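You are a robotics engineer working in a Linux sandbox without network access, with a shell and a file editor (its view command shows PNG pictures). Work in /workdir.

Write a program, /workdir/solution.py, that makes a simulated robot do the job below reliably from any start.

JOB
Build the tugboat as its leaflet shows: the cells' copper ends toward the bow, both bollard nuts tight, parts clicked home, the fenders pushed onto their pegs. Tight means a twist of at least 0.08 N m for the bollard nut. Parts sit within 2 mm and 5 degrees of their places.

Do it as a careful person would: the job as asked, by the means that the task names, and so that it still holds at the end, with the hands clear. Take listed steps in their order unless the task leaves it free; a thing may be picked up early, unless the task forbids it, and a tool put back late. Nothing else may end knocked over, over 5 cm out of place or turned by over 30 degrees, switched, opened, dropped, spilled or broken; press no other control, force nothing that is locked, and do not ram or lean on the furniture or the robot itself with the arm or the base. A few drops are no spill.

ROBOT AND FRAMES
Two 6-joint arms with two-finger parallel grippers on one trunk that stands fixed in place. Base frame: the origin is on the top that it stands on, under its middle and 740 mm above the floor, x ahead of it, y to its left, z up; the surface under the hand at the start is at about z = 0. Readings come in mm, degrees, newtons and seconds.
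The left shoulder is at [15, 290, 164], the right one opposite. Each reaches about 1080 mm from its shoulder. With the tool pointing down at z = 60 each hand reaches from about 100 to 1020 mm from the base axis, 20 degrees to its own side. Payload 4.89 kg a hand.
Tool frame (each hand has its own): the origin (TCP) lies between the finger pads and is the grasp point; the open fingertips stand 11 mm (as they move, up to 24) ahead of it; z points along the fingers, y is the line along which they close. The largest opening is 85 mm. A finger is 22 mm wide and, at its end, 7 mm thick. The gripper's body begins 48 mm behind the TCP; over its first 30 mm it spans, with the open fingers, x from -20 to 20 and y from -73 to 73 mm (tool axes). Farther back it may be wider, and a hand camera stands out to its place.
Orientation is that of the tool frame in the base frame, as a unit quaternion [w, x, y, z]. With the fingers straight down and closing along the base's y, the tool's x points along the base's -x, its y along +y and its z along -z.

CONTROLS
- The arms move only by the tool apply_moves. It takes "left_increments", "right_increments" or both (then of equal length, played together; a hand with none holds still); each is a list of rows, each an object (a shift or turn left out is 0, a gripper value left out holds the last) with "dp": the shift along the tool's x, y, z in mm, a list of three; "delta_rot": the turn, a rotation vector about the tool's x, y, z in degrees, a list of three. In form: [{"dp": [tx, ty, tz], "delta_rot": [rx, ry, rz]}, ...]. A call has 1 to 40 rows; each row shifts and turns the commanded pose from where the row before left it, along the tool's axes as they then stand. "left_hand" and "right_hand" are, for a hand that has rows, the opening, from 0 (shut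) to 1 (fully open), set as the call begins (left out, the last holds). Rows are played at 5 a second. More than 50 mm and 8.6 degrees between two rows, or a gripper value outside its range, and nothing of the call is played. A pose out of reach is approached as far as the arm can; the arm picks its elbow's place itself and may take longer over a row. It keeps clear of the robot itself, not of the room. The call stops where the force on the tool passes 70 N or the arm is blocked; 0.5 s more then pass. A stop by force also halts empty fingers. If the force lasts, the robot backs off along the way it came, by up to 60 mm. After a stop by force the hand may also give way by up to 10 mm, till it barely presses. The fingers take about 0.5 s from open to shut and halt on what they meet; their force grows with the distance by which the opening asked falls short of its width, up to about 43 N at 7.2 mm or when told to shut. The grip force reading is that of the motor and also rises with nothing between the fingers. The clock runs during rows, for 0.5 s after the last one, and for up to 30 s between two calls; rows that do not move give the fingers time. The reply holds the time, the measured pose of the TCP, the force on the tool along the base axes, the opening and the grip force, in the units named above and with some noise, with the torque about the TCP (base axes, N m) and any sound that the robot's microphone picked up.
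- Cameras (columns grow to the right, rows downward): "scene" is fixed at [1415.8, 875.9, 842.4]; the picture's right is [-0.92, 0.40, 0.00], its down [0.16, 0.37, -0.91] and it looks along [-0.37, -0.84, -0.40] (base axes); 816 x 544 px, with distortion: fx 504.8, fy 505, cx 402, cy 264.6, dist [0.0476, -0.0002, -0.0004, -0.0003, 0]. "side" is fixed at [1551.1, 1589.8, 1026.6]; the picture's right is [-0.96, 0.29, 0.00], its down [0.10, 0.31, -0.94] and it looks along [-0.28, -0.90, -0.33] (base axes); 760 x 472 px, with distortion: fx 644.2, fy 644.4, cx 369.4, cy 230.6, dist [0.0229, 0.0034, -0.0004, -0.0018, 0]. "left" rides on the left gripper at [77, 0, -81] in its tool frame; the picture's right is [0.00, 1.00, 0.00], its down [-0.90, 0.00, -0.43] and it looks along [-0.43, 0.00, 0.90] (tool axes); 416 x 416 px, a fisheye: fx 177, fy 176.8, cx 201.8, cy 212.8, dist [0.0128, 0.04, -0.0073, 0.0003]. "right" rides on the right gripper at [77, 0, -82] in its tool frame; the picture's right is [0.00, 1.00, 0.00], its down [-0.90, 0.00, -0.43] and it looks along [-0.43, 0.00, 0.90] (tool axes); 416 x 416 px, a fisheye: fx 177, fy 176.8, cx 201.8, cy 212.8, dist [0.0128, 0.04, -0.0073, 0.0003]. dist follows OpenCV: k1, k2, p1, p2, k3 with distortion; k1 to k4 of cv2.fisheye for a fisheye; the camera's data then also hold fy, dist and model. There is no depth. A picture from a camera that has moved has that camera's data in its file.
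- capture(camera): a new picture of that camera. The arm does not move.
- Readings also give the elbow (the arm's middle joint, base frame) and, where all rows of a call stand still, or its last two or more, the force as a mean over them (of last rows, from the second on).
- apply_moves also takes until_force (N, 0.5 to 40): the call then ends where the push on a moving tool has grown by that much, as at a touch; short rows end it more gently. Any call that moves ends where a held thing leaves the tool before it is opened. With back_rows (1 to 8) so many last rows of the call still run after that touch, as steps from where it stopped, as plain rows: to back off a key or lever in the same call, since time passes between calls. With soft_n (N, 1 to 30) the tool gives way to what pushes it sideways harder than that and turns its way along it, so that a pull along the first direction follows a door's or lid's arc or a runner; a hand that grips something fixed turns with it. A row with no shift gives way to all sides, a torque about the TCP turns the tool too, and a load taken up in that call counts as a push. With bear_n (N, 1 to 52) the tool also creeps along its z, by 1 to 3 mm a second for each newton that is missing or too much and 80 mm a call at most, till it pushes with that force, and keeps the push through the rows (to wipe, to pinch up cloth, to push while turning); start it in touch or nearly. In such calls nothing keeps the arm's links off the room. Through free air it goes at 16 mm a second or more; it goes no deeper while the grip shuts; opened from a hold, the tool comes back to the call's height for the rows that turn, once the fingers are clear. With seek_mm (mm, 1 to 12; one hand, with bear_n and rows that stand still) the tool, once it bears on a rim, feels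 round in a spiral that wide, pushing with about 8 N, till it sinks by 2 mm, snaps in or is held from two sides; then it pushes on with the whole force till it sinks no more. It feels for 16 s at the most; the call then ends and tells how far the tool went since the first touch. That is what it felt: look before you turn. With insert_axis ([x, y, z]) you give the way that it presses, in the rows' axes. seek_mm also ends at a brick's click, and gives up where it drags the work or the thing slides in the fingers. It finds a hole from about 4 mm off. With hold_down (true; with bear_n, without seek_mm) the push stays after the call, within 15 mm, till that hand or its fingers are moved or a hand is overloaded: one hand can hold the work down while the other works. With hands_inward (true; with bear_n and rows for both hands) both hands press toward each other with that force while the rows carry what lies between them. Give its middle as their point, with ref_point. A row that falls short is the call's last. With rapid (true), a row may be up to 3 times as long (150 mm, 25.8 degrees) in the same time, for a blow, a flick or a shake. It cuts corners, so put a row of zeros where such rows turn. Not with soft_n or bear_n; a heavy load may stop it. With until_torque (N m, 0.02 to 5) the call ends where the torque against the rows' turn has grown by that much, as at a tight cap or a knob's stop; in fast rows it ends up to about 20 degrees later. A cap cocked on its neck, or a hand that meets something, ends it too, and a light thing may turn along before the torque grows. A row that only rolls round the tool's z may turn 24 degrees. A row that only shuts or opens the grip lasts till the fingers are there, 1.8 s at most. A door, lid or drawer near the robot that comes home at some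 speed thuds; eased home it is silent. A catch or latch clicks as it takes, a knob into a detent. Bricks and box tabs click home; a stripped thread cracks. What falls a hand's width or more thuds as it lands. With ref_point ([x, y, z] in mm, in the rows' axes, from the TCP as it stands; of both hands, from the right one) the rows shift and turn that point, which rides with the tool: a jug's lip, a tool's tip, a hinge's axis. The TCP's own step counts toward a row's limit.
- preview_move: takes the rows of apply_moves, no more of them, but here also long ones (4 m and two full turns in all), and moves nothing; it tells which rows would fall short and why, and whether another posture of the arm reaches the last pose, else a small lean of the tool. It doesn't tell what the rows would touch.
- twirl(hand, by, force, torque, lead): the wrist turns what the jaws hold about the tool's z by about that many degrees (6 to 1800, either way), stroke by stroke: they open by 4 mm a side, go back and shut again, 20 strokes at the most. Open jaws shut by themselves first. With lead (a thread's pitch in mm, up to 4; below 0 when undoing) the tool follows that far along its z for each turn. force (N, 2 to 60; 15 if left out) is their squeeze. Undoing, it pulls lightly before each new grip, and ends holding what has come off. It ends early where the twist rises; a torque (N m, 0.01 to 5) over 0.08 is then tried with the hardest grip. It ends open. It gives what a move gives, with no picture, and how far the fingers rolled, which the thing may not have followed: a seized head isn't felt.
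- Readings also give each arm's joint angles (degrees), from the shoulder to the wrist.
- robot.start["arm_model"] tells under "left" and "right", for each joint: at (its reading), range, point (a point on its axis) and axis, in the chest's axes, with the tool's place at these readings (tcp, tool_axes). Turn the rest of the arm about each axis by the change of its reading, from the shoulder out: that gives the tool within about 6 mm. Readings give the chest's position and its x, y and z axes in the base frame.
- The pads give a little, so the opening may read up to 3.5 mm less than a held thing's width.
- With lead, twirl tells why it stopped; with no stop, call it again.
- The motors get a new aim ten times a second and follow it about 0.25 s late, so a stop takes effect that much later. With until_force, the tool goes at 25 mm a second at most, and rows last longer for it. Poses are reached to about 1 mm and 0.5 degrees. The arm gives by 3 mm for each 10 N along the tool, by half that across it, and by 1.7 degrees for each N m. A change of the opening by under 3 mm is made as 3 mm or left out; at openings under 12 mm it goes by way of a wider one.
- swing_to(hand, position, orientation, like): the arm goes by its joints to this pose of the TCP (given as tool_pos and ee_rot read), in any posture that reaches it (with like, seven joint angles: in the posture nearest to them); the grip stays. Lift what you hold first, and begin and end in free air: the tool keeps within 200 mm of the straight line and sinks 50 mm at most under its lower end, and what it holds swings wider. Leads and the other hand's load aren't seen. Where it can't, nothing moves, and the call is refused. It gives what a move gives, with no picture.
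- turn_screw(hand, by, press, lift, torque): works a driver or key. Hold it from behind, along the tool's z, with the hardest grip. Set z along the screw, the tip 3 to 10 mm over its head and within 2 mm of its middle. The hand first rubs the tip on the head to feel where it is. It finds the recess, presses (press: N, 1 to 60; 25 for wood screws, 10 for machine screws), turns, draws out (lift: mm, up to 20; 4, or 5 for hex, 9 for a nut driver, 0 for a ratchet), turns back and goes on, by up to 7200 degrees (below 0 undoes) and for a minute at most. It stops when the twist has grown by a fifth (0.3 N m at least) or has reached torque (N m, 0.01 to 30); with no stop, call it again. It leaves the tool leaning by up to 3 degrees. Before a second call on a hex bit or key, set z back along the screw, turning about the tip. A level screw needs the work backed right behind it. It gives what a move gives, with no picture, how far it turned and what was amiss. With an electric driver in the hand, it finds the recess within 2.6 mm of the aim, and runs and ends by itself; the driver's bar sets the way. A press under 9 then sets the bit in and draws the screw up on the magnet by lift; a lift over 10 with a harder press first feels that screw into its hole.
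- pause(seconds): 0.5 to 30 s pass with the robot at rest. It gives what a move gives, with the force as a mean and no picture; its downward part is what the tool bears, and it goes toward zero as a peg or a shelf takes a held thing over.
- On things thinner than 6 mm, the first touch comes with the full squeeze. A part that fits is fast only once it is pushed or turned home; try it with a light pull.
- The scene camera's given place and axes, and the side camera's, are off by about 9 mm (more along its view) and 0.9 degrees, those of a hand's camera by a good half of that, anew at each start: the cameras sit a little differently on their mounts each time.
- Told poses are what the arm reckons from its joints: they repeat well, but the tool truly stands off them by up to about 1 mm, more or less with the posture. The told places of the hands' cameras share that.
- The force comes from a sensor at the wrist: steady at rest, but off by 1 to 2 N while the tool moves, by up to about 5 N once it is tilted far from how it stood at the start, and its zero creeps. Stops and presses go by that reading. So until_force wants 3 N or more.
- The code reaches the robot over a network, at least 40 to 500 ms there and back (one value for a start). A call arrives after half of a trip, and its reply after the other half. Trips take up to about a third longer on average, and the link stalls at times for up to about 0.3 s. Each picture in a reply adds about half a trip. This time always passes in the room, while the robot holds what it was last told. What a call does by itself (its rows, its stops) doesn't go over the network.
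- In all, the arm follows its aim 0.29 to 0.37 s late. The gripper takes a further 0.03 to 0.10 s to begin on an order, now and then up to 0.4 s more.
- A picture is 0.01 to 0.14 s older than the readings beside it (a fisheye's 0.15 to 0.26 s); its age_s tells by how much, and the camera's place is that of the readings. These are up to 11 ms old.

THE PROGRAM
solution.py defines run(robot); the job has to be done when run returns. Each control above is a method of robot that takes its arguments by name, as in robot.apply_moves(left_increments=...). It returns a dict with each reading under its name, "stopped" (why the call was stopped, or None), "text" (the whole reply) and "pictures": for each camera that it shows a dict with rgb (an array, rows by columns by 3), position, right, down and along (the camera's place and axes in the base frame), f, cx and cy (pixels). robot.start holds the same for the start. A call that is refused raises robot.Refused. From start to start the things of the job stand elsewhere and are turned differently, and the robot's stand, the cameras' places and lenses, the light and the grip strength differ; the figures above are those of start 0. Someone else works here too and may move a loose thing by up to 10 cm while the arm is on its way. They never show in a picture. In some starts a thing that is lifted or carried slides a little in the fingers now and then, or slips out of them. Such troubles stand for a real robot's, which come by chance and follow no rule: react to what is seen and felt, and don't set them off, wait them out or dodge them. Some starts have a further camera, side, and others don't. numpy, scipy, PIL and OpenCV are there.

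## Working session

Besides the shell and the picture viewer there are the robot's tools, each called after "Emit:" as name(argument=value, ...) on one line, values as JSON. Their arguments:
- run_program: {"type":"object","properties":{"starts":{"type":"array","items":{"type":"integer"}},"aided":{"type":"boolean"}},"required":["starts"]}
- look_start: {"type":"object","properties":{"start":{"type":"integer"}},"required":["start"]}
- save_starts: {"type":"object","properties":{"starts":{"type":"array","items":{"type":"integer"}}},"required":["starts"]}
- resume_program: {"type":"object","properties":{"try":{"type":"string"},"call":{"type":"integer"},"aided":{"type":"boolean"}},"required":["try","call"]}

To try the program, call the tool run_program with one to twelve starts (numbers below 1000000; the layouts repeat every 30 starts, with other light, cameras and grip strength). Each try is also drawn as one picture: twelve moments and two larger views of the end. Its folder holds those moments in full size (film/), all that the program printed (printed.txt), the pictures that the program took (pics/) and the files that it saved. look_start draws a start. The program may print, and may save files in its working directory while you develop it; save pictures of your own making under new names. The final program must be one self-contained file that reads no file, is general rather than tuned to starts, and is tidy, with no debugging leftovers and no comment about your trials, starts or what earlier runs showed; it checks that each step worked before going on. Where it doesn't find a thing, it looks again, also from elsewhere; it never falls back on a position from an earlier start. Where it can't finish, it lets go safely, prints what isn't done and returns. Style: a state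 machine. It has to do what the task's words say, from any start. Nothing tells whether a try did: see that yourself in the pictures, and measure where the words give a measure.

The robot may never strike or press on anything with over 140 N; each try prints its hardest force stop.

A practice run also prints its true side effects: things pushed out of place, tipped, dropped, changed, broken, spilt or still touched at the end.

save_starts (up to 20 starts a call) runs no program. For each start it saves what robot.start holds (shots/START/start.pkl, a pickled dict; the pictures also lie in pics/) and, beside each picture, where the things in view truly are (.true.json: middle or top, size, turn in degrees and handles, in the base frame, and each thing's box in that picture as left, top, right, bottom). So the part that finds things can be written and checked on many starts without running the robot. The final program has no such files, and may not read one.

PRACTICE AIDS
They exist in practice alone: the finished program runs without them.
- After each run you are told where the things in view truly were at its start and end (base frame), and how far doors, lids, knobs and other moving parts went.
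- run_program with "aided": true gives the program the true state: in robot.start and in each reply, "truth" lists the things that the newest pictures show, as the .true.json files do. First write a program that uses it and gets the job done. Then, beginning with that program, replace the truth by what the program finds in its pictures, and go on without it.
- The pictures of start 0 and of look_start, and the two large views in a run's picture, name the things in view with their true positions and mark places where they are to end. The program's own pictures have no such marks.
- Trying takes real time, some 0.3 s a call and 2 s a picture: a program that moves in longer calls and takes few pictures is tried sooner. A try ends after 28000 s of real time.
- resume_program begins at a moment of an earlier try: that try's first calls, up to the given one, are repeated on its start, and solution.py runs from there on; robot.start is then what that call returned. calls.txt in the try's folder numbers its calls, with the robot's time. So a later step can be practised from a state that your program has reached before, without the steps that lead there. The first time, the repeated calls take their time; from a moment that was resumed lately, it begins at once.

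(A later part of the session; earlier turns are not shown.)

```bash
cd /workdir && cat src/80_states.py
```

```text
# ---------------------------------------------------------------------------------------------
# The state machine
# ---------------------------------------------------------------------------------------------

MOST_SETBACKS = 16
FIRM_PUSH, HARDEST_PUSH = 30.0, 50.0
NUT_PITCH, NUT_TORQUE = 1.5, 0.14


class Builder(Planner):
    """Each state is a method that does one step, checks it and returns the next state."""

    def __init__(self, robot):
        super().__init__(robot)
        self.todo = list(SEATS)
        self.setbacks = self.surveys = self.presses = self.proud = 0
        self.hand = self.part = self.fitted = self.pushed = self.doubted = self.attempt = None
        self.last_seen = None
        self.wide, self.leaflet_home = [], None
        self.hindered = self.tight = self.inspected = False
        self.resume = self.wake

    @property
    def seat(self):
        return self.todo[0]

    @property
    def way(self):
        return self.boat.pose[:3, :3] @ self.seat.way

    @property
    def wanted(self):
        return Counter(seat.kind for seat in self.todo)

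    def boat_but(self, seats):
        return boat_with([seat for seat in SEATS if seat not in seats])

    def handy(self, point):
        """The hand that gets over a point more easily."""
        return min(self.hands, key=lambda hand: self.strain(hand, stance(point + 55 * EZ, 0))
                   + 0.3 * (hand is not self.hand))

    def close_ups(self, point, back, past, slants=((-80, 22), (0, -10), (80, 22))):
        """Pictures of a place from several sides, taken by the hand that gets there best."""
        hand = self.hand = self.handy(point)
        slants = sorted(slants, reverse=bool(heading(-hand.pose[:2, 0]) > 0))
        views = self.look(hand, [(point, yaw, tilt, (5, 0, back)) for yaw, tilt in slants], past)
        if len(views) < 2:
            views += self.look(hand, [(point, yaw, 0, (60, 0, back + 30)) for yaw in (-45, 45)])
        if len(views) < 2:
            raise Trouble("there is no room to look")
        return views

    def track_boat(self, views, shape, others):
        """Bring the boat's pose up to date."""
        finds = []
        for reach in (1, 4, 10, 35):
            pose = climb(shape, self.boat.pose, views, reach * np.array([1, 1, 0, 0, 0, 0.6]), others, 3 + reach // 4)
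            pose = fit(shape, pose, views, (1, 1, 0.02, 0.01, 0.01, 1), others)
            total, most = scores(shape, pose, views, others=others)
            finds.append((total[0] * (1 - 0.001 * reach), most, pose))
            total, most, pose = max(finds, key=lambda find: find[0])
            if reach >= 10 and total > 0.4 * most:
                self.boat.pose = pose
                return
        raise Strayed("the boat is not where it was")

    def seated_tool(self, back=0.0):
        """Where the tool is when the part in it stands so far short of its seat."""
        return shift(*-back * self.way) @ self.boat.pose @ self.fitted @ self.hand.grasp.tool

    def shortfall(self):
        return float((self.seated_tool() - self.hand.pose)[:3, 3] @ self.way)

    def let_go(self, hand, way=-EZ):
        """Open the fingers a little and draw them away, first back along the way that they came."""
        load, hand.load = hand.load, None
        self.still(hand, 2, hand.grasp.width + OPEN_TO_LEAVE)
        part = Thing(load.kind, hand.pose @ load.pose)
        if way[2] > -0.5:
            self.go(hand, hand.line(hand.pose, shift(*-16 * way) @ hand.pose, 5))
        self.lift(hand, 30)
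        return part

    def slide_leaflet(self, to):
        """Push the leaflet along its length with shut fingers till it stands at some y, and see that it does."""
        leaflet = self.fixtures[LEAFLET]
        for tolerance in (10, 15, 15):
            start, by = leaflet.pose, to - leaflet.pose[1, 3]
            if abs(by) < tolerance:
                return
            hand = self.right if by > 0 else self.left
            tool = shift(-72, hand.side * 210, 130) @ turn(EY, 35) @ stance(
                (0, 0, 0), -90 * hand.side, -10, (-11, 0, tip_lead(0) - 18))
            beside = shift(y=18 * hand.side) @ tool
            self.park(self.other(hand), by)
            self.travel(hand, start @ beside @ shift(z=-60), 0)
            self.feel(hand, start @ beside)
            self.feel(hand, start @ shift(y=by) @ tool, 25)
            leaflet.pose = start @ shift(y=(inverse(start) @ hand.pose - tool)[1, 3])
            for pose in (beside, beside @ shift(z=-60)):
                self.go(hand, hand.line(hand.pose, leaflet.pose @ pose, 15))
            views = self.look(hand, [((x, leaflet.pose[1, 3] + hand.side * y, 300), 0, -30)
                                     for x, y in ((460, 150), (500, 0))])
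            for rough in (1, 1, 0.4):
                leaflet.pose = climb(LEAFLET.shape, leaflet.pose, views, rough * np.array([15, 45, 0, 0, 0, 4]))
        if abs(to - leaflet.pose[1, 3]) > 25:
            raise Trouble("the leaflet does not slide")

    # Getting to know the bench

    def wake(self):
        for hand in self.hands:
            self.go(hand, hand.line(hand.pose, raised(hand.pose, max(340 - hand.pose[2, 3], 1)), 45))
        for hand in sorted(self.hands, key=lambda hand: -hand.side * hand.pose[1, 3]):
            self.travel(hand, stance((500, hand.side * 240, 340), 0), WIDEST)
        return self.find_hull

    def find_hull(self):
        """Find the hull and the things round it roughly, from high up."""
        for x in (0, 60, -50):
            self.wide = []
            for hand in self.hands:
                for place, tilt in (((540 + x, hand.side * 180, 260), 0), ((440 + x, hand.side * 240, 300), -30)):
                    self.travel(hand, stance(place, 0, tilt))
                    self.wide.append(self.snap(hand))
            pose = find_boat(HULL.shape, Patch(self.wide, (500, 0), (250, 400), []), [])
            if pose is not None:
                self.boat = Thing(HULL, pose)
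                self.note_fixtures()
                return self.calibrate
        raise Trouble("the hull is nowhere to be seen")

    def note_fixtures(self):
        for hand in self.hands:
            balance([view for view in self.wide if view.camera is hand.camera], shift(*self.boat.pose[:3, 3] + 62 * EX))
        found = find_fixtures(self.boat.pose, self.wide)[1:]
        self.fixtures = {kind: Thing(kind, pose) for kind, (_, pose) in zip((WORKMAT, BENCHTOP, LEAFLET), found)}

    def calibrate(self):
        """Learn how each camera sits on its hand, from views all round the hull."""
        for hand in self.hands:
            point = self.boat.pose[:3, 3] + 30 * EZ
            views = self.look(hand, [(point, -hand.side * yaw, tilt, seen_at) for yaw, tilt, seen_at in (
                (-80, 0, (30, 0, 85)), (0, 20, (10, 30, 95)), (0, -20, (50, -40, 105)), (90, 0, (0, 0, 80)),
                (80, 10, (80, 40, 95)), (130, -20, (20, -30, 90)), (170, 15, (60, 0, 110)))])
            if len(views) < 4:
                raise Trouble("there is no room to look at the hull")
            self.boat.pose = calibrate(HULL.shape, self.boat.pose, views)
            if rate(HULL, self.boat.pose, views, [])[1] < 0.5:
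                raise Trouble("the views of the hull do not agree")
            self.wide += views[-1:]
        self.note_fixtures()
        self.wide, self.resume = [], self.choose
        return self.survey

    def survey(self):
        """Look the whole bench over for the parts still wanted, each time from other places."""
        mat, views = self.fixtures[WORKMAT].pose, []
        yaw, height, out = ((0, 130, 0), (70, 120, 40), (-70, 150, 80))[self.surveys % 3]
        self.surveys += 1
        for hand in sorted(self.hands, key=lambda hand: abs(hand.pose[1, 3])):
            views += self.look(hand, [((mat[0, 3] + dx * way, mat[1, 3] + hand.side * dy, 0), yaw, 0, (77, 0, height))
                                      for dy, way in ((100, 1), (240, -1), (370 + out, 1)) for dx in (-125, 0, 125)])
        others = self.others(*self.loose)
        patch = Patch(views, mat[:2, 3] + (10, 0), (200 + out, 480 + out), others)
        self.loose = take_stock(self.wanted, patch, mat, others)
        return self.choose

    def slide_needed(self):
        """How far the leaflet has to go for the arms to get to the next part, or to where it may lie."""
        places = [(thing.middle, 3 if thing.kind is self.seat.kind else 0) for thing in self.loose]
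        if not any(weight for _, weight in places):
            places.append((carry(self.fixtures[WORKMAT].pose, (150, 350 * (-1) ** self.surveys, 0)), 3))

        def want(place, by):
            hand = self.left if place[1] > 0 else self.right
            room = max(self.arm_gap(hand, stance(place + 20 * EZ, 0, tilt), slid=by) for tilt in (0, -25))
            return np.clip(18 - room, 0, 60)

        if all(want(place, 0) < 8 for place, weight in places if weight):
            return 0
        slides = [by for by in range(-200, 201, 20) if not by or abs(self.fixtures[LEAFLET].pose[1, 3] + by) < 150]
        return min(slides, key=lambda by: sum((weight + 0.2) * want(place, by) for place, weight in places)
                   + 0.05 * abs(by) + 10 * bool(by))

    def make_room(self):
        """Slide the leaflet out of an arm's way. It is put back at the end."""
        y = self.fixtures[LEAFLET].pose[1, 3]
        self.leaflet_home = y if self.leaflet_home is None else self.leaflet_home
        self.setbacks, self.hindered = self.setbacks + 1, False
        self.slide_leaflet(y + self.slide_needed())
        return self.choose

    def seek_boat(self):
        """Seek the boat round the place where it was, from high up."""
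        hand, (x, y), views = self.hand, self.boat.pose[:2, 3], []
        for dx, dy in ((40, -70), (120, 0), (40, 70)):
            self.travel(hand, stance((x + dx, y + dy, 300), 0))
            views.append(self.snap(hand))
        others = self.others(self.boat)
        pose = find_boat(self.boat.kind.shape, Patch(views, (x, y), (150, 150), others), others)
        if pose is None:
            raise Strayed("the boat is nowhere to be seen")
        self.boat.pose = pose
        return self.route if hand.load else self.resume

    # Taking a part

    def choose(self):
        if not self.todo:
            return None if self.inspected else self.inspect
        parts = [thing for thing in self.loose if thing.kind is self.seat.kind]
        if self.hindered and self.slide_needed():
            return self.make_room
        if not parts:
            self.setbacks, self.hindered = self.setbacks + 2, True
            return self.survey
        self.part = min(parts, key=lambda part: self.strain(self.handy(part.middle), stance(part.middle, 0)))
        return self.examine

    def examine(self):
        """Look at the part closely, to see what it is and how it lies."""
        part, others = self.part, self.others(self.part)
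        views = self.close_ups(part.middle, 28 + 0.9 * part.kind.shape.radius, others)
        open_to = self.wanted - Counter(FENDER for thing in self.loose if thing.kind is FENDER and thing is not part)
        rivals = [kind for group in ALIKE if part.kind in group for kind in group if open_to[kind] or kind is part.kind]
        share, self.part = recognise(rivals, part.middle * (1, 1, 0), views, others)
        self.loose.remove(part)
        if share < self.part.kind.sure:
            self.last_seen = part.middle
            return self.hunt
        self.part.pose = scrutinise(self.part, views, others)
        self.part.pose = level_out(self.part, views, others)
        self.loose = [thing for thing in self.loose if not thing.overlaps(self.part)] + [self.part]
        return self.pick if self.part.kind is self.seat.kind else self.choose

    def hunt(self):
        """Seek a part round the place where it was last seen."""
        self.setbacks, self.resume = self.setbacks + 1, self.choose
        hand, others = self.handy(self.last_seen), self.others()
        views = self.look(hand, [((self.last_seen[0] + dx, self.last_seen[1] + dy, 0), 0, 0, (77, 0, 135))
                                 for dx, dy in ((-65, -65), (65, -65), (65, 65), (-65, 65))])
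        found = search({self.seat.kind: 1}, Patch(views, self.last_seen[:2], (150, 150), others, 200), others)
        self.loose += found
        if not found:
            return self.choose
        self.part = found[0]
        return self.examine

    def pick(self):
        part, others = self.part, self.others(self.part)
        self.hand, grasp, part.pose = hand, _, _ = self.choose_grasp(part, self.seat)
        shape, tool = part.kind.shape, part.pose @ grasp.tool
        self.attempt = hand, tool
        way = way_in(tool)
        above = carry(part.pose, shape.corners)[:, 2].max() + 10 - carry(tool, gripper(grasp.opening).corners)[:, 2].min()
        self.park(self.other(hand))
        self.travel(hand, shift(*way * above / way[2]) @ tool, grasp.opening)

        view = self.snap(hand)
        pose = fit(shape, part.pose, [view], (1, 1, 0.02, 0.01, 0.01, 1.5), others)
        checked = self.doubted is not None and np.linalg.norm(self.doubted - part.middle) < 2
        if rate(part.kind, pose, [view], others)[1] > part.kind.sure:
            part.pose, tool = pose, pose @ grasp.tool
        elif not checked and view.sees(part.middle[None], others)[0]:
            self.doubted = part.middle
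            return self.examine

        self.settle(hand, shift(*way * (above - 5) / way[2]) @ tool, 0.6)
        if self.feel(hand, tool, 6) and np.linalg.norm((hand.pose - tool)[:3, 3]) > 3:
            raise Trouble(f"the fingers met something over the {part.kind.name}")
        self.settle(hand, tool, 0.6)
        self.still(hand, 2, 0)
        if not -(7 if part.kind is FENDER else 4) < hand.opening - grasp.width < 2.5:
            self.still(hand, 2, grasp.opening)
            raise Trouble(f"the fingers did not close well on the {part.kind.name}")
        held = inverse(grasp.tool)
        middle = carry(held, shape.middle)
        miss = inverse(hand.pose) @ tool
        step = np.r_[carry(miss, middle) - middle, spin(miss)] * (1, 0, 1, 0, 1, 0)
        self.hold(hand, Thing(part.kind, nudge(held, step, middle)), grasp)
        self.loose.remove(part)
        hand.seen = inverse(hand.pose) @ climb(shape, hand.pose @ hand.load.pose, [self.snap(hand)],
                                               (0.7, 0.7, 0.7, 0, 0, 0), others, 3)
        self.lift(hand, 25)
        return self.route

    def hold(self, hand, load, grasp):
        hand.load, hand.grasp = load, Grasp(inverse(load.pose), grasp.width, grasp.opening)

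    def route(self):
        """Take the part to its seat if the hand can set it there as it holds it."""
        cost, pose = self.seating(self.hand, self.hand.grasp, self.seat, self.others(), DETOUR + 2 * TURN_OVER)
        if pose is None or self.place_to_lay(cost)[1] is not None:
            return self.lay_down
        self.fitted = inverse(self.boat.pose) @ pose
        return self.align

    def place_to_lay(self, limit):
        hand, others = self.hand, self.others()
        return self.laying(hand, hand.grasp, self.seat, self.free_spots(hand, hand.pose[:3, 3], others), others, limit)

    def lay_down(self):
        """Set the part on the mat, turned toward the way that it has to stand."""
        hand, (_, pose) = self.hand, self.place_to_lay(np.inf)
        if pose is None:
            raise Trouble(f"no room to lay the {hand.load.kind.name} down")
        self.setbacks += 1
        tool = pose @ hand.grasp.tool
        self.attempt = hand, tool
        self.travel(hand, raised(tool, 20))
        self.feel(hand, raised(tool, -1.5), 3.5)
        self.part = self.let_go(hand)
        self.loose.append(self.part)
        return self.examine

    # Seating it

    def slip(self, view):
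        """Bring the part's place in the fingers up to date. Returns how far it has slid."""
        hand, others = self.hand, self.others()
        shape, before, axes = hand.load.kind.shape, view.tool @ hand.seen, view.tool[:3, :3]
        pose = climb(shape, before, [view], (0.3, 0, 3, 0, 4, 0), others, axes=axes)
        (old, most), (new, _) = (scores(shape, place, [view], others=others) for place in (before, pose))
        self.report = (new[0] - old[0]) / most, old[0] / most, (carry(pose, shape.middle) - carry(before, shape.middle)) @ axes, spin(inverse(before) @ pose)
        if new[0] - old[0] < 0.25 * most:
            pose = before
        view.carried.append((shape, pose))
        hand.seen = inverse(view.tool) @ pose
        self.hold(hand, Thing(hand.load.kind, hand.seen @ inverse(before) @ view.tool @ hand.load.pose), hand.grasp)
        return np.linalg.norm(carry(pose, shape.corners) - carry(before, shape.corners), axis=1).max()

    def align(self):
        """Bring the part over its seat, and see how it lies in the fingers and how the boat stands."""
        hand, seat, views = self.hand, self.seat, []
        aside = 110 * self.boat.pose[:3, 1] * np.sign(self.boat.pose[0, 1]) * (seat.kind is DECK)
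        for offset in (aside + 45 * EZ, 0 * EZ):
            self.travel(hand, shift(*offset) @ self.seated_tool(seat.entry + 8))
            views.append(self.snap(hand))
            if self.slip(views[-1]) > 4:
                return self.lay_down
            self.track_boat(views, self.boat.kind.shape, self.others(self.boat))
        self.presses = 0
        return self.insert

    def shove(self, forces):
        """Push the part along its way with one force after another, till it clicks."""
        for force in forces:
            if not self.clicked:
                self.bear(self.hand, self.way, force)

    def insert(self):
        """Push the part in. The other hand backs the boat against a push from the side."""
        hand, seat = self.hand, self.seat
        if seat.kind is FENDER:
            helper, (_, pose) = self.other(hand), self.backing(hand, self.seated_tool(), seat)
            if pose is None:
                raise Trouble("the other hand can't back the boat")
            self.travel(helper, shift(*8 * self.way) @ pose, 0)
            self.settle(helper, pose, 0.6)
        self.settle(hand, self.seated_tool(min(seat.entry + 3, self.shortfall())))
        zero, self.clicked, self.pushed = hand.force, False, (hand, hand.load)
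        forces = {NUT: [5], FENDER: [HARDEST_PUSH if self.presses else FIRM_PUSH]}.get(seat.kind, [FIRM_PUSH, HARDEST_PUSH])
        self.feel(hand, self.seated_tool(-3))
        self.shove(forces)
        if self.shortfall() > seat.entry - 2 and not self.clicked:
            self.ease(hand, self.way, zero)
            self.bear(hand, self.way, max(forces[0], 8), seek_mm=4)
            self.shove(forces)
        if seat.kind is NUT:
            return self.start_nut
        self.ease(hand, self.way, zero)
        if seat.kind is FENDER:
            self.go(helper, helper.line(helper.pose, shift(*12 * self.way) @ helper.pose, 5))
        self.resume = self.check
        self.let_go(hand, self.way)
        return self.check

    def twirl(self, hand, degrees, torque):
        return self.note(self.robot.twirl(hand=hand.name, by=degrees, force=15, torque=torque, lead=NUT_PITCH))

    def start_nut(self):
        if self.shortfall() > self.seat.entry - 2:
            raise Trouble("the nut does not go onto its stud")
        self.hand.load, self.resume, self.tight = None, self.check, False
        self.twirl(self.hand, 450, 0.05)
        self.proud = self.shortfall()
        return self.tighten

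    def tighten(self):
        """One hand holds the deck down at the far end while the other screws the nut tight."""
        grip = stance(self.seated_tool(self.proud)[:3, 3], 0)
        side = np.sign(grip[1, 3] - self.boat.pose[1, 3])
        hand = next(hand for hand in self.hands if hand.side == side)
        helper = self.other(hand)
        if hand is not self.hand or self.presses:
            self.park(helper)
            self.travel(hand, raised(grip, 25), 32)
            self.settle(hand, grip)
        self.hand = hand
        place = carry(self.boat.pose, (-79 if self.seat.pose[0, 3] > 0 else 68, 0, DECK_TOP))
        rest = stance(place, 90 * side, 12, (11, 0, tip_lead(0)))
        self.travel(helper, raised(rest, 10), 0)
        self.feel(helper, raised(rest, -4))
        self.bear(helper, -EZ, 10, hold_down=True)
        for _ in range(4):
            stopped = self.twirl(hand, 1080, NUT_TORQUE)
            if stopped:
                break
        self.tight = "torque" in (stopped or "")
        self.lift(hand, 30)
        self.lift(helper, 30)
        return self.check

    def sitting(self, seat, place, views, others):
        """How far a part stands out of its place, or None if it isn't in line with it; and its pose."""
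        shape, axes = seat.kind.shape, self.boat.pose[:3, :3]
        lined = climb(shape, place, views, np.r_[3 * np.abs(seat.way), 0, 0, 0], others, 3, axes=axes)
        lined = fit(shape, lined, views, np.r_[0.3 + np.abs(seat.way), 1, 1, 1], others, axes=axes)
        free = fit(shape, climb(shape, lined, views, (1.5, 1.5, 3, 4, 4, 4), others), views, (1, 1, 1, 2, 2, 2), others)
        shares = [total[0] / (most + 10) for total, most in (scores(shape, pose, views, others=others)
                                                             for pose in (lined, free))]
        offs = [(carry(pose, shape.middle) - carry(place, shape.middle)) @ axes for pose in (lined, free)]
        askew = np.linalg.norm(np.cross(offs[1], seat.way)) > 2.5 or mismatch(seat.kind, free, place) > 12
        self.report = offs, mismatch(seat.kind, free, place), shares
        if max(shares) < 0.12 or askew and shares[1] > shares[0] + 0.1:
            return None, free
        return -offs[0] @ seat.way, lined

    def check(self):
        """See whether the part is home."""
        seat = self.seat
        shape, place = seat.kind.shape, self.boat.pose @ seat.pose
        views = self.close_ups(carry(place, shape.middle), 50 + 0.4 * shape.radius, self.others(), ((-70, 5), (70, 5)))
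        self.track_boat(views, self.boat.kind.shape if seat.kind is not DECK else self.boat_but(self.todo[1:]).shape,
                        self.others(self.boat) + [(shape, place)] * (seat.kind is not DECK))
        self.proud, pose = self.sitting(seat, self.boat.pose @ self.fitted, views, self.others())
        firm = {NUT: self.tight, FENDER: True}.get(seat.kind, self.clicked or self.presses)
        if self.proud is not None and self.proud < 1.6 and firm:
            return self.tick_off
        if self.proud is not None and self.presses < 2:
            self.presses += 1
            if seat.kind not in (NUT, FENDER):
                return self.press
            self.hand = self.pushed[0]
            return self.tighten if seat.kind is NUT else self.regrip
        self.setbacks += 1
        self.part, self.resume = Thing(seat.kind, pose), self.choose
        self.loose.append(self.part)
        return self.examine

    def regrip(self):
        """Take hold of the part again, to push it further."""
        hand, load = self.pushed
        self.park(self.other(hand))
        self.travel(hand, self.seated_tool(self.proud + 16), hand.grasp.opening)
        self.settle(hand, self.seated_tool(self.proud))
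        self.still(hand, 2, 0)
        hand.load = load
        return self.insert

    def press(self):
        """Push the part home with the fingertips: shut, or astride the top of the mast."""
        hand, seat = self.hand, self.seat
        place, opening = self.boat.pose @ seat.pose, 8 * (seat.kind is MAST)
        middle, top = carry(place, seat.kind.shape.middle), carry(place, seat.kind.shape.corners)[:, 2].max()
        tool = stance(middle, 90 * -hand.side, 0, (0, 0, tip_lead(opening)))
        self.travel(hand, raised(tool, top - middle[2] + seat.entry + 3), opening)
        if not self.feel(hand, tool):
            raise Trouble(f"the fingers did not meet the {seat.name}")
        self.bear(hand, -EZ, HARDEST_PUSH, 10)
        self.lift(hand, 30)
        return self.check

    def tick_off(self):
        self.todo.pop(0)
        self.boat.kind = self.boat_but(self.todo)
        self.setbacks, self.shunned, self.hindered, self.resume = 0, [], False, self.choose
        return self.choose

    def inspect(self):
        """Look the finished boat over from all sides. An outer part that is gone has to be fitted again."""
        point = self.boat.pose[:3, 3] + 70 * EZ
        views = self.close_ups(point, 135, (), ((-90, 0), (0, 0), (90, 0), (170, 0)))
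        self.track_boat(views, self.boat.kind.shape, self.others(self.boat))
        for seat in SEATS:
            if seat.kind in (NUT, WINCH, RING, MAST, FENDER):
                others = self.others(self.boat) + [(self.boat_but([seat]).shape, self.boat.pose)]
                total, most = scores(seat.kind.shape, self.boat.pose @ seat.pose, views, others=others)
                self.todo += [seat] * bool(total[0] < -0.1 * most - 5)
        self.boat.kind, self.inspected = self.boat_but(self.todo), True
        return self.choose

    # When things go wrong, and the end

    def recover(self):
        """Draw the hands up out of whatever they met, and take the step up again."""
        self.shunned += [self.attempt] if self.attempt else []
        self.attempt = None
        for hand in self.hands:
            if hand.pose[2, 3] < 200:
                self.lift(hand, 40)
        return self.lay_down if self.hand and self.hand.load else self.resume

    def after(self, trouble):
        """The state that follows a step that went wrong."""
        self.setbacks, self.hindered = self.setbacks + 1, not isinstance(trouble, (Slipped, Strayed))
        if isinstance(trouble, Slipped):
            self.last_seen = carry(self.hand.pose, self.hand.load.middle)
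            self.hand.load, self.resume = None, self.hunt
        return self.seek_boat if isinstance(trouble, Strayed) else self.recover

    def set_down(self):
        """Lower what is still held onto a free place of the mat, or else where the hand is."""
        hand = self.hand
        if hand and hand.load:
            try:
                self.lay_down()
            except Trouble:
                self.feel(hand, raised(hand.pose, -hand.pose[2, 3]))
                hand.load = None
                self.still(hand, 2, hand.opening + OPEN_TO_LEAVE)
                self.lift(hand, 60)

    def put_leaflet_back(self):
        if self.leaflet_home is not None:
            self.slide_leaflet(self.leaflet_home)

    def withdraw(self):
        for hand in self.hands:
            self.park(hand)


def run(robot):
    builder = Builder(robot)
    state = builder.wake
    while state and builder.setbacks <= MOST_SETBACKS:
        try:
            state = state()
        except (Trouble, robot.Refused) as trouble:
            state = builder.after(trouble)
    for state in (builder.set_down, builder.put_leaflet_back, builder.withdraw):
        try:
            state()
        except (Trouble, robot.Refused) as trouble:
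            print(f"Not done ({state.__name__}): {trouble}.")
    if builder.todo:
        print("Not fitted:", ", ".join(seat.name for seat in builder.todo))
```

```bash
cd /workdir && cat src/00_head.py src/10_geom.py src/20_kit.py
```

```text
"""Build the kit tugboat as its leaflet shows.

The parts are found by fitting their shapes to pictures from the hand cameras. A state machine then
takes each part through look, pick, turn over where needed, seat and check, in the leaflet's order.
Lengths are in mm, angles in degrees, forces in N; poses are 4 x 4 matrices.
"""

import functools
import itertools
from collections import Counter
from dataclasses import dataclass, field

import cv2
import numpy as np
from scipy.optimize import least_squares
from scipy.spatial import ConvexHull
from scipy.spatial.distance import cdist
from scipy.spatial.transform import Rotation

# ---------------------------------------------------------------------------------------------
# Poses and solids
# ---------------------------------------------------------------------------------------------

EX, EY, EZ = np.eye(3)
(MAT, BENCH, WHITE, BLACK, YELLOW, RED, GREEN, COPPER, TAN, STEEL, BLUE, CREAM, GREY, WOOD, ANY,
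 NOTHING) = range(16)


def unit(v):
    return v / np.maximum(np.linalg.norm(v, axis=-1, keepdims=True), 1e-12)


def shift(x=0.0, y=0.0, z=0.0):
    pose = np.eye(4)
    pose[:3, 3] = x, y, z
    return pose


def raised(pose, by):
    return shift(z=by) @ pose


def turn(axis, degrees):
    pose = np.eye(4)
    pose[:3, :3] = Rotation.from_rotvec(np.asarray(axis, float) * degrees, degrees=True).as_matrix()
    return pose


def inverse(pose):
    out = np.eye(4)
    out[:3, :3] = pose[:3, :3].T
    out[:3, 3] = -pose[:3, :3].T @ pose[:3, 3]
    return out


def carry(pose, points):
    return np.asarray(points, float) @ pose[:3, :3].T + pose[:3, 3]


def spin(pose):
    """The rotation vector of a pose, in degrees."""
    return Rotation.from_matrix(pose[:3, :3]).as_rotvec(degrees=True)


def angle(a, b):
    """The angle between two directions."""
    return float(np.degrees(np.arccos(np.clip(unit(a) @ unit(b), -1, 1))))


def nudge(pose, step, about):
    """Shift a pose by step[:3] and turn it by step[3:] about a point, all in the outer frame."""
    return shift(*(about + step[:3])) @ turn(step[3:], 1) @ shift(*-about) @ pose


def heading(v):
    return float(np.degrees(np.arctan2(v[1], v[0])))


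def wrap(degrees, period=360.0):
    return (degrees + period / 2) % period - period / 2


class Solid:
    """A convex piece of one paint. Its lines are the edges that a picture may show."""

    def __init__(self, paint, corners, lines=(), rod=None):
        self.paint, self.lines, self.rod = paint, lines, rod
        self.corners = np.array(corners, float)
        self.hull = ConvexHull(self.corners)
        _, first = np.unique(np.round(self.hull.equations, 3) + 0.0, axis=0, return_index=True)
        self.planes = self.hull.equations[first]

    def moved(self, pose):
        rod = self.rod and (*carry(pose, self.rod[:2]), self.rod[2])
        return Solid(self.paint, carry(pose, self.corners), [carry(pose, l) for l in self.lines], rod)

    def skin(self, spacing):
        """Rows of a point of the surface, its outward normal, the area it stands for, its paint."""
        rows = []
        for plane in self.planes:
            face = self.corners[np.abs(self.corners @ plane[:3] + plane[3]) < 0.05]
            reach = np.linalg.norm(face[1:] - face[0], axis=1)
            u = unit(face[1 + reach.argmin()] - face[0])
            axes = np.array([u, np.cross(plane[:3], u)])
            flat = (face - face[0]) @ axes.T
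            sizes = np.ptp(flat, axis=0)
            counts = np.maximum(1, np.round(sizes / spacing))
            ticks = [lo + (np.arange(n) + 0.5) * size / n for lo, size, n in zip(flat.min(0), sizes, counts)]
            grid = face[0] + np.array(list(itertools.product(*ticks))) @ axes
            grid = grid[(grid @ self.planes[:, :3].T + self.planes[:, 3]).max(1) < 0.05]
            rest = [*plane[:3], np.prod(sizes / counts), self.paint]
            rows.append(np.hstack([grid, np.tile(rest, (len(grid), 1))]))
        return np.concatenate(rows)


def prism(paint, outline, lo, hi, axis=2, smooth=False, rod=None):
    """An outline swept along an axis. A smooth one shows no edges along its sides."""
    ends = [np.insert(np.array(outline, float), axis, level, axis=1) for level in (lo, hi)]
    lines = [np.vstack([end, end[:1]]) for end in ends]
    if not smooth:
        lines += [np.array(pair) for pair in zip(*ends)]
    return Solid(paint, np.vstack(ends), lines, rod)


def circle(middle, radius, sides, phase=0.0):
    steps = np.radians(phase + np.arange(sides) * 360 / sides)
    return np.array(middle, float) + radius * np.column_stack([np.cos(steps), np.sin(steps)])


def box(paint, x, y, z):
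    return prism(paint, [(x[0], y[0]), (x[1], y[0]), (x[1], y[1]), (x[0], y[1])], *z)


def rod(paint, radius, span, middle=(0, 0), axis=2):
    ends = [np.insert(np.array(middle, float), axis, level) for level in span]
    outline = circle(middle, radius * 1.012, 16)
    return prism(paint, outline, *span, axis, smooth=True, rod=(*ends, radius))


def cone(paint, radii, span):
    foot, top = (np.insert(circle((0, 0), radius * 1.012, 16), 2, level, axis=1) for radius, level in zip(radii, span))
    return Solid(paint, np.vstack([foot, top]), [np.vstack([top, top[:1]])])


def both(half):
    return -half, half


def along(line, spacing):
    """Evenly spread points of a polyline and its direction at each."""
    steps = np.diff(line, axis=0)
    marks = np.r_[0, np.cumsum(np.linalg.norm(steps, axis=1))]
    count = max(1, round(marks[-1] / spacing + 0.013))
    at = (np.arange(count) + 0.507) * marks[-1] / count
    leg = np.searchsorted(marks, at) - 1
    share = (at - marks[leg]) / (marks[leg + 1] - marks[leg])
    return line[leg] + steps[leg] * share[:, None], unit(steps[leg])


class Shape:
    """A rigid thing made of solids."""

    def __init__(self, solids, spacing=2.5):
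        self.solids, self.spacing = solids, spacing
        self.planes = np.concatenate([s.planes for s in solids])
        self.starts = np.cumsum([0] + [len(s.planes) for s in solids[:-1]])
        self.paints = np.array([s.paint for s in solids])
        self.corners = np.concatenate([s.corners for s in solids])
        self.middle = (self.corners.min(0) + self.corners.max(0)) / 2
        self.radius = np.linalg.norm(self.corners - self.middle, axis=1).max()
        edges = [along(line, spacing) for s in solids for line in s.lines]
        self.edge_points = np.concatenate([e[0] for e in edges] or [np.zeros((0, 3))])
        self.edge_ways = np.concatenate([e[1] for e in edges] or [np.zeros((0, 3))])
        self.rods = [(*along(np.array(s.rod[:2]), spacing), s.rod[2]) for s in solids if s.rod]

    def distance(self, points):
        """A lower bound on each point's distance from the shape; negative inside."""
        heights = points @ self.planes[:, :3].T + self.planes[:, 3]
        return np.maximum.reduceat(heights, self.starts, axis=1).min(1)

    def faces(self, points):
        """The number of the plane that each point of the surface lies in."""
        heights = points @ self.planes[:, :3].T + self.planes[:, 3]
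        owners = np.searchsorted(self.starts, np.arange(len(self.planes)), side="right") - 1
        inmost = np.maximum.reduceat(heights, self.starts, axis=1).argmin(1)
        return np.where(owners == inmost[:, None], heights, -np.inf).argmax(1)

    def cast(self, eye, rays):
        """How far each ray from the eye goes before it meets the shape, and the paint there."""
        if len(rays) > 1 and len(rays) * len(self.planes) > 3e5:
            halves = [self.cast(eye, half) for half in np.array_split(rays, 2)]
            return tuple(np.concatenate(pair) for pair in zip(*halves))
        heights = (self.planes[:, :3] @ eye + self.planes[:, 3]).astype(np.float32)
        slopes = rays.astype(np.float32) @ self.planes[:, :3].T.astype(np.float32)
        slopes[slopes == 0] = 1e-9
        meets = -heights / slopes
        enter = np.maximum.reduceat(np.where(slopes < 0, meets, -np.inf), self.starts, axis=1)
        leave = np.minimum.reduceat(np.where(slopes > 0, meets, np.inf), self.starts, axis=1)
        enter[(enter > leave) | (leave < 0)] = np.inf
        first = enter.argmin(1)
        depth = enter[np.arange(len(rays)), first]
        return depth, np.where(np.isfinite(depth), self.paints[first], NOTHING)

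    def edges(self, eye):
        """Points and directions of all edges, with the limbs of the rods as seen from the eye."""
        points, ways = [self.edge_points], [self.edge_ways]
        for spine, way, radius in self.rods:
            out = eye - spine[0]
            out = out - way[0] * (out @ way[0])
            lean = radius / max(np.linalg.norm(out), 1e-6)
            if lean < 0.9:
                side = np.cross(way[0], unit(out)) * np.sqrt(1 - lean ** 2)
                points += [spine + radius * (unit(out) * lean + sign * side) for sign in (1, -1)]
                ways += [way, way]
        return np.concatenate(points), np.concatenate(ways)

    def skin(self):
        """The rows of Solid.skin for the outer surface."""
        rows = np.concatenate([s.skin(1.5 * self.spacing) for s in self.solids])
        return rows[self.distance(rows[:, :3] + 0.1 * rows[:, 3:6]) > 0]

    def cloud(self):
        """Points all over the outside, to check for room."""
        return np.concatenate([self.skin[:, :3], self.edge_points, self.corners])


# ---------------------------------------------------------------------------------------------
# The shapes of the hand and the kit. The boat's x points to the bow, its y to port.
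# ---------------------------------------------------------------------------------------------

WIDEST = 85.0
MAT_TOP = 9.0
MAT_HALF = np.array([155.0, 320.0])
DECK_LINE = np.array([
    (-120, 3), (-118.5, 10), (-115.5, 19.7), (-110.5, 29), (-103.5, 36.4), (-94.5, 41.5),
    (-83.5, 45.4), (-69.5, 47.4), (-50, 48), (30, 47.6), (50.5, 44.6), (65.5, 40.5), (80.5, 33.8),
    (95.5, 24.3), (107.5, 13.9), (114, 6.5), (116.5, 1.5)])
FLOOR, RIM, DECK_TOP = 6.0, 42.0, 46.0
STUDS = (94.0, -102.0)
PEGS, PEG_LEVEL, PEG_END = (15.0, -45.0), 27.0, 62.0


def tip_lead(opening):
    """How far the fingertips stand ahead of the TCP at an opening."""
    return np.sqrt(57.5 ** 2 - (opening / 2 - 5.7) ** 2) - 33


@functools.lru_cache(maxsize=None)
def gripper(opening, margin=0.0):
    """The hand in the tool's frame, at a whole number of mm of opening."""
    tip, pad, m = tip_lead(opening), opening / 2, margin
    finger = [(pad - m, tip + m), (pad + 7.5 + m, tip + m), (pad + 11.5 + m, tip - 10),
              (pad + 12 + m, tip - 38), (pad - m, tip - 38)]
    links = [(pad + 1 - m, tip - 38), (pad + 13 + m, tip - 36), (pad + 33 + m, tip - 45),
             (70, -94), (7, -94), (7, -76)]
    solids = [box(BLACK, both(21 + m), both(38 + m), (-104, -48 + m)),
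              rod(BLACK, 39 + m, (-205, -96)),
              box(BLACK, (-55, -28), both(19), (-122, -80))]
    for side in (1, -1):
        solids += [prism(BLACK, np.array(finger) * (side, 1), *both(11 + m), axis=0),
                   prism(BLACK, np.array(links) * (side, 1), *both(20 + m), axis=0)]
    if not margin:
        camera = [(36, -128), (36, -116), (62, -92), (86, -81), (102, -107), (76, -120)]
        solids.append(prism(BLACK, camera, -16, 16, axis=1))
    return Shape(solids, 4.0)


def deck_outline(stern=0.0, bow=0.0, side=0.0):
    """The boat's outline, drawn in by so much at its stern, bow and sides."""
    x, y = np.vstack([DECK_LINE, DECK_LINE[::-1] * (1, -1)]).T
    return np.column_stack([x * (1 - np.where(x < 0, stern, bow) / 120), y * (1 - side / 48)])


def wall(paint, loops, shown):
    """A closed wall through loops of (outline, level); the first so many loops show as edges."""
    loops = [np.insert(outline, 2, level, axis=1) for outline, level in loops]
    pieces = [[loop[[k - 1, k]] for loop in loops] for k in range(len(loops[0]))]
    return [Solid(paint, np.vstack(piece), piece[:shown]) for piece in pieces]


def hull_solids(decked):
    outer, inner, floor = deck_outline(), deck_outline(4, 6, 4), deck_outline(10.6, 10.6, 8.1)
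    solids = [rod(STEEL, 2.5, (RIM, 58), (x, 0)) for x in STUDS]
    solids += [rod(BLUE, 5, span, (x, PEG_LEVEL), axis=1)
               for x in PEGS for span in ((44, PEG_END), (-PEG_END, -44))]
    if decked:
        corners = [np.insert(outer, 2, RIM, axis=1), np.insert(floor, 2, 0, axis=1)]
        return solids + [Solid(BLUE, np.vstack(corners))]
    solids += wall(BLUE, [(outer, RIM), (inner, RIM), (floor, FLOOR + 0.1),
                          ((outer + 2 * floor) / 3, FLOOR)], 3)
    solids += [Solid(BLUE, prism(BLUE, floor, 0, FLOOR).corners)]
    solids += [rod(BLUE, 5, (FLOOR, RIM), (x, 0)) for x in STUDS]
    for x in (34, 66):
        rings = [circle((x, 0), radius, 12) for radius in (10.6, 13.1)]
        solids += wall(BLUE, [(ring, level) for level in (13, FLOOR) for ring in rings], 2)
    solids += [box(BLUE, x, y, (FLOOR, 16.5)) for x, y in (
        ((-83.3, -81), both(13)), ((-55.3, -53), both(13)),
        ((-83.3, -53), (10.7, 13)), ((-83.3, -53), (-13, -10.7)))]
    solids += [box(BLACK, x, both(26), (FLOOR, top))
               for x, top in (((-46.6, -43.9), 22.8), ((-43.9, 7.6), 12.2), ((7.6, 10.7), 22.8))]
    return solids + [box(ANY, (x - 2.4, x + 2.4), (y - 1.5, y + 1.5), (12.2, 18.8))
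                     for x in (-37, 1) for y in (-24, -6, 6, 24)]


def mat_shape():
    """The mat, seen from the middle of its top, with the rests that are fixed on it."""
    solids = [box(MAT, *map(both, MAT_HALF), (-MAT_TOP, 0)),
              box(GREY, (-122, -48), (-276, -176), (0, 4)),
              box(GREY, (5, 75), (-268, -232), (0, 4)),
              rod(GREY, 14, (0, 4), (65, 268)), rod(GREY, 8, (4, 13.5), (65, 268)),
              rod(ANY, 3.5, (4, 13.6), (65, 268)),
              box(GREY, (84, 96), both(51), (0, 3))]
    solids += [box(GREY, x, (-276, -176), (4, 10)) for x in ((-122, -115.5), (-102.5, -67.5), (-54.5, -48))]
    solids += [Solid(GREY, box(GREY, (-122, -48), y, (4, 10)).corners)
               for y in ((-276, -270.5), (-241.5, -210.5), (-181.5, -176))]
    solids += [box(GREY, (x - 1.3, x + 1.3), (-268, -232), (4, 6.5)) for x in (9, 26, 54, 71)]
    solids += [box(GREY, (60, 120), (y - 4, y + 4), (0, 10)) for y in (-55, 55)]
    return Shape(solids, 5.0)


def octagon(a, b, cut):
    quarter = np.array([(a, b - cut), (a - cut, b)])
    half = np.vstack([quarter, quarter[::-1] * (-1, 1)])
    return np.vstack([half, -half])


@dataclass(eq=False)
class Kind:
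    """A sort of part.

    Its z is up on the boat; a round one is the same all round that axis. `downs` are the directions
    of its frame that may point down where it lies. A grip is a point between the fingers, the axis
    along which they close and the width there. `twins` are the turns that leave it the same.
    """
    name: str
    shape: Shape
    downs: list
    grips: list = ()
    round: bool = False
    twins: tuple = ()

    @property
    def sure(self):
        """The least share of the best possible rating that shows such a part. Bare steel shows poorly."""
        return 0.18 if STEEL in self.shape.paints else 0.33


UPRIGHT, UPENDED = (0, 0, -1), (0, 0, 1)
OVER, ABOUT = turn(EX, 180), turn(EZ, 180)

HULL = Kind("hull", Shape(hull_solids(False), 3.0), [UPRIGHT])
BENCHTOP = Kind("bench", Shape([
    Solid(BENCH, box(BENCH, (-700, 0), both(600), (-2, 0)).corners, [np.array([(0, -600, 0), (0, 600, 0)])]),
    Solid(WOOD, box(WOOD, (0, 200), both(600), (-2, -0.5)).corners)], 12.0), [UPRIGHT])
WORKMAT = Kind("mat", mat_shape(), [UPRIGHT])
LEAFLET = Kind("leaflet", Shape([prism(WHITE, [(0, 8), (-150.5, 265), (-153.5, 263), (-3, 6)], -210, 210, axis=1)],
                                10.0), [UPRIGHT])
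SLUG = Kind("slug", Shape([rod(STEEL, 10, both(11))]), [UPRIGHT, (1, 0, 0)],
            [(0 * EZ, EY, 20), (6 * EZ, EY, 20), (0 * EZ, EZ, 22)], True, (OVER,))
CELL = Kind("cell", Shape([rod(GREEN, 7, (-25, 11)), rod(COPPER, 7, (11, 24)), rod(ANY, 2.5, (24, 25))]),
            [(1, 0, 0)], [(0 * EZ, EY, 14), (0 * EZ, EZ, 50)], True)
MOTOR = Kind("motor", Shape([
    rod(RED, 3.1, (-18, -10), axis=0), rod(ANY, 1, (-10, -6), axis=0),
    prism(STEEL, octagon(10, 8, 2), -6, 13.6, axis=0),
    prism(CREAM, octagon(9.5, 7.5, 1), 13.6, 18, axis=0)], 2.0),
    [UPRIGHT, (0, 1, 0), (1, 0, 0)],
    [((4, 0, 4), EY, 20), ((4, 0, 0), EY, 20), ((0, 0, 0), EX, 36), ((4, 0, 0), EZ, 16)], twins=(OVER,))
DECK = Kind("deck", Shape([
    prism(TAN, deck_outline(), 0, 4, smooth=True), box(TAN, (-26, 50), both(24), (4, 14)),
    box(TAN, (-64, -52), both(8), (4, 8))] + [rod(ANY, 3, (-0.1, 4.1), (x, 0)) for x in STUDS], 3.5),
    [UPRIGHT], [((-2, 0, 12), EY, 48)])
NUT = Kind("nut", Shape([cone(BLACK, (9.05, 8), (7, 8.3)), rod(BLACK, 9.05, (-3.8, 7)), rod(BLACK, 6.6, (-8.4, -3.8)),
                         rod(ANY, 2.5, (-8.5, -4))], 2.0),
           [UPRIGHT, UPENDED, (1, 0, -0.05)], [(3 * EZ, EY, 19), (-EZ, EY, 19), (0 * EZ, EZ, 17)], True)
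WINCH = Kind("winch", Shape([
    box(GREEN, both(10), both(15), (-12.5, -4)), rod(TAN, 6.4, both(12), (0, 4), axis=1),
    box(GREEN, both(8.7), (12, 15), (-4, 12.5)), box(GREEN, both(8.7), (-15, -12), (-4, 12.5)),
    box(ANY, both(6.5), both(8.5), (-12.6, -12))], 2.0),
    [UPRIGHT, (1, 0, 0.07), UPENDED, (0, 1, 0)], [(0 * EZ, EY, 30), (-7 * EZ, EX, 20)], twins=(ABOUT,))
CABIN = Kind("cabin", Shape([
    box(WHITE, both(42), both(28), (-20, 10)), box(WHITE, (4, 34), both(17), (10, 15)),
    rod(WHITE, 7.5, (10, 20), (-25, 0))]
    + [rod(BLACK, 5, both(28.2), (x, -1.5), axis=1) for x in (-24, 0, 24)], 3.0),
    [UPRIGHT, (0, 1, 0), (0, -1, 0)], [(0 * EZ, EY, 56)])
STACK = Kind("smokestack", Shape([rod(YELLOW, 13, (-22, 16)), rod(YELLOW, 7.6, (16, 22)), rod(ANY, 8, (-22.1, -20))]),
             [UPRIGHT, (1, 0, 0)], [(0 * EZ, EY, 26), (8 * EZ, EY, 26), (0 * EZ, EZ, 44)], True)
WHEELHOUSE = Kind("wheelhouse", Shape([
    box(WHITE, both(19), both(21), (-17, 13)), box(WHITE, both(10), both(10), (13, 17)),
    box(BLACK, (-4, 14), both(21.2), (-1.5, 10.5))]
    + [box(BLACK, (18, 19.2), (y - 4.8, y + 4.8), (-1.5, 10.5)) for y in (-12, 0, 12)]),
    [UPRIGHT, (0, 1, 0), (0, -1, 0), (1, 0, 0), (-1, 0, 0)], [(2 * EZ, EY, 42), (2 * EZ, EX, 38)])
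RING = Kind("stack ring", Shape([rod(BLACK, 13.3, both(5.5)), rod(ANY, 8, both(5.6))], 2.0),
            [UPRIGHT, (1, 0, 0)], [(2 * EZ, EY, 27)], True, (OVER,))
ROOF = Kind("roof", Shape([box(RED, both(23.8), both(23.8), (0, 9)), rod(RED, 6.1, (9, 17)),
                           rod(ANY, 3.3, (9, 17.1))]),
            [UPRIGHT, (0.45, 0, 1)], [(7 * EZ, EY, 48)], twins=tuple(turn(EZ, 90 * k) for k in (1, 2, 3)))
MAST = Kind("mast", Shape([rod(WHITE, 3, (-33, -7)), rod(YELLOW, 7, both(7)), rod(WHITE, 2, (7, 22.8))], 2.0),
            [(1, 0, -0.15), (1, 0, 0)], [(0 * EZ, EY, 14), (-5 * EZ, EZ, 56)], True)
FENDER = Kind("fender", Shape([rod(BLACK, 13.9, both(3.5)), rod(ANY, 5.4, both(5.5))]
                             + [cone(BLACK, (13.9, 11), (3.5 * side, 5.4 * side)) for side in (1, -1)], 2.0),
              [(1, 0, 0), UPRIGHT], [(0 * EZ, EY, 28)], True, (OVER,))
ALIKE = ((DECK,), (CABIN,), (ROOF,), (STACK,), (WHEELHOUSE,), (CELL, WINCH), (MAST,),
         (FENDER, RING, NUT, MOTOR, SLUG))
RACK = [shift(x, y, 18) @ turn(EY, 90) for x in (-109, -61) for y in (-256, -196)]


@dataclass(eq=False)
class Seat:
    """A place on the boat: how deep the part goes in, how far the tool may lean, which way it goes."""
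    name: str
    kind: Kind
    pose: np.ndarray
    entry: float
    lean: float = 10.0
    way: np.ndarray = field(default_factory=lambda: -EZ)


SEATS = [
    Seat("forward slug", SLUG, shift(66, 0, 17), 7),
    Seat("aft slug", SLUG, shift(34, 0, 17), 7),
    Seat("port cell", CELL, shift(-18.5, 15, 19) @ turn(EY, 90), 11),
    Seat("starboard cell", CELL, shift(-18.5, -15, 19) @ turn(EY, 90), 11),
    Seat("motor", MOTOR, shift(-74, 0, 19.7), 5),
    Seat("deck", DECK, shift(0, 0, RIM), 16),
    *(Seat(f"{end} nut", NUT, shift(x, 0, 54.5), 11, 3) for end, x in zip(("bow", "stern"), STUDS)),
    Seat("winch", WINCH, shift(-58, 0, 58.5), 4),
    Seat("cabin", CABIN, shift(12, 0, 66), 10),
    Seat("smokestack", STACK, shift(-13, 0, 98), 10),
    Seat("wheelhouse", WHEELHOUSE, shift(31, 0, 93), 5),
    Seat("stack ring", RING, shift(-13, 0, 119.5), 6),
    Seat("roof", ROOF, shift(31, 0, 106), 4),
    Seat("mast", MAST, shift(31, 0, 148.5), 8, 55),
    *(Seat(f"{end} {side} fender", FENDER, shift(x, sign * 53, PEG_LEVEL) @ turn(EX, 90), 14, 30, -sign * EY)
      for side, sign in (("starboard", -1), ("port", 1)) for end, x in zip(("forward", "aft"), PEGS))]


def boat_with(seats):
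    """The boat with these seats filled."""
    decked = any(seat.kind is DECK for seat in seats)
    shown = [seat for seat in seats if not (decked and seat.kind in (SLUG, CELL, MOTOR))]
    parts = [solid.moved(seat.pose) for seat in shown for solid in seat.kind.shape.solids]
    return Kind("boat", Shape(hull_solids(decked) + parts, 3.0), [UPRIGHT])
```

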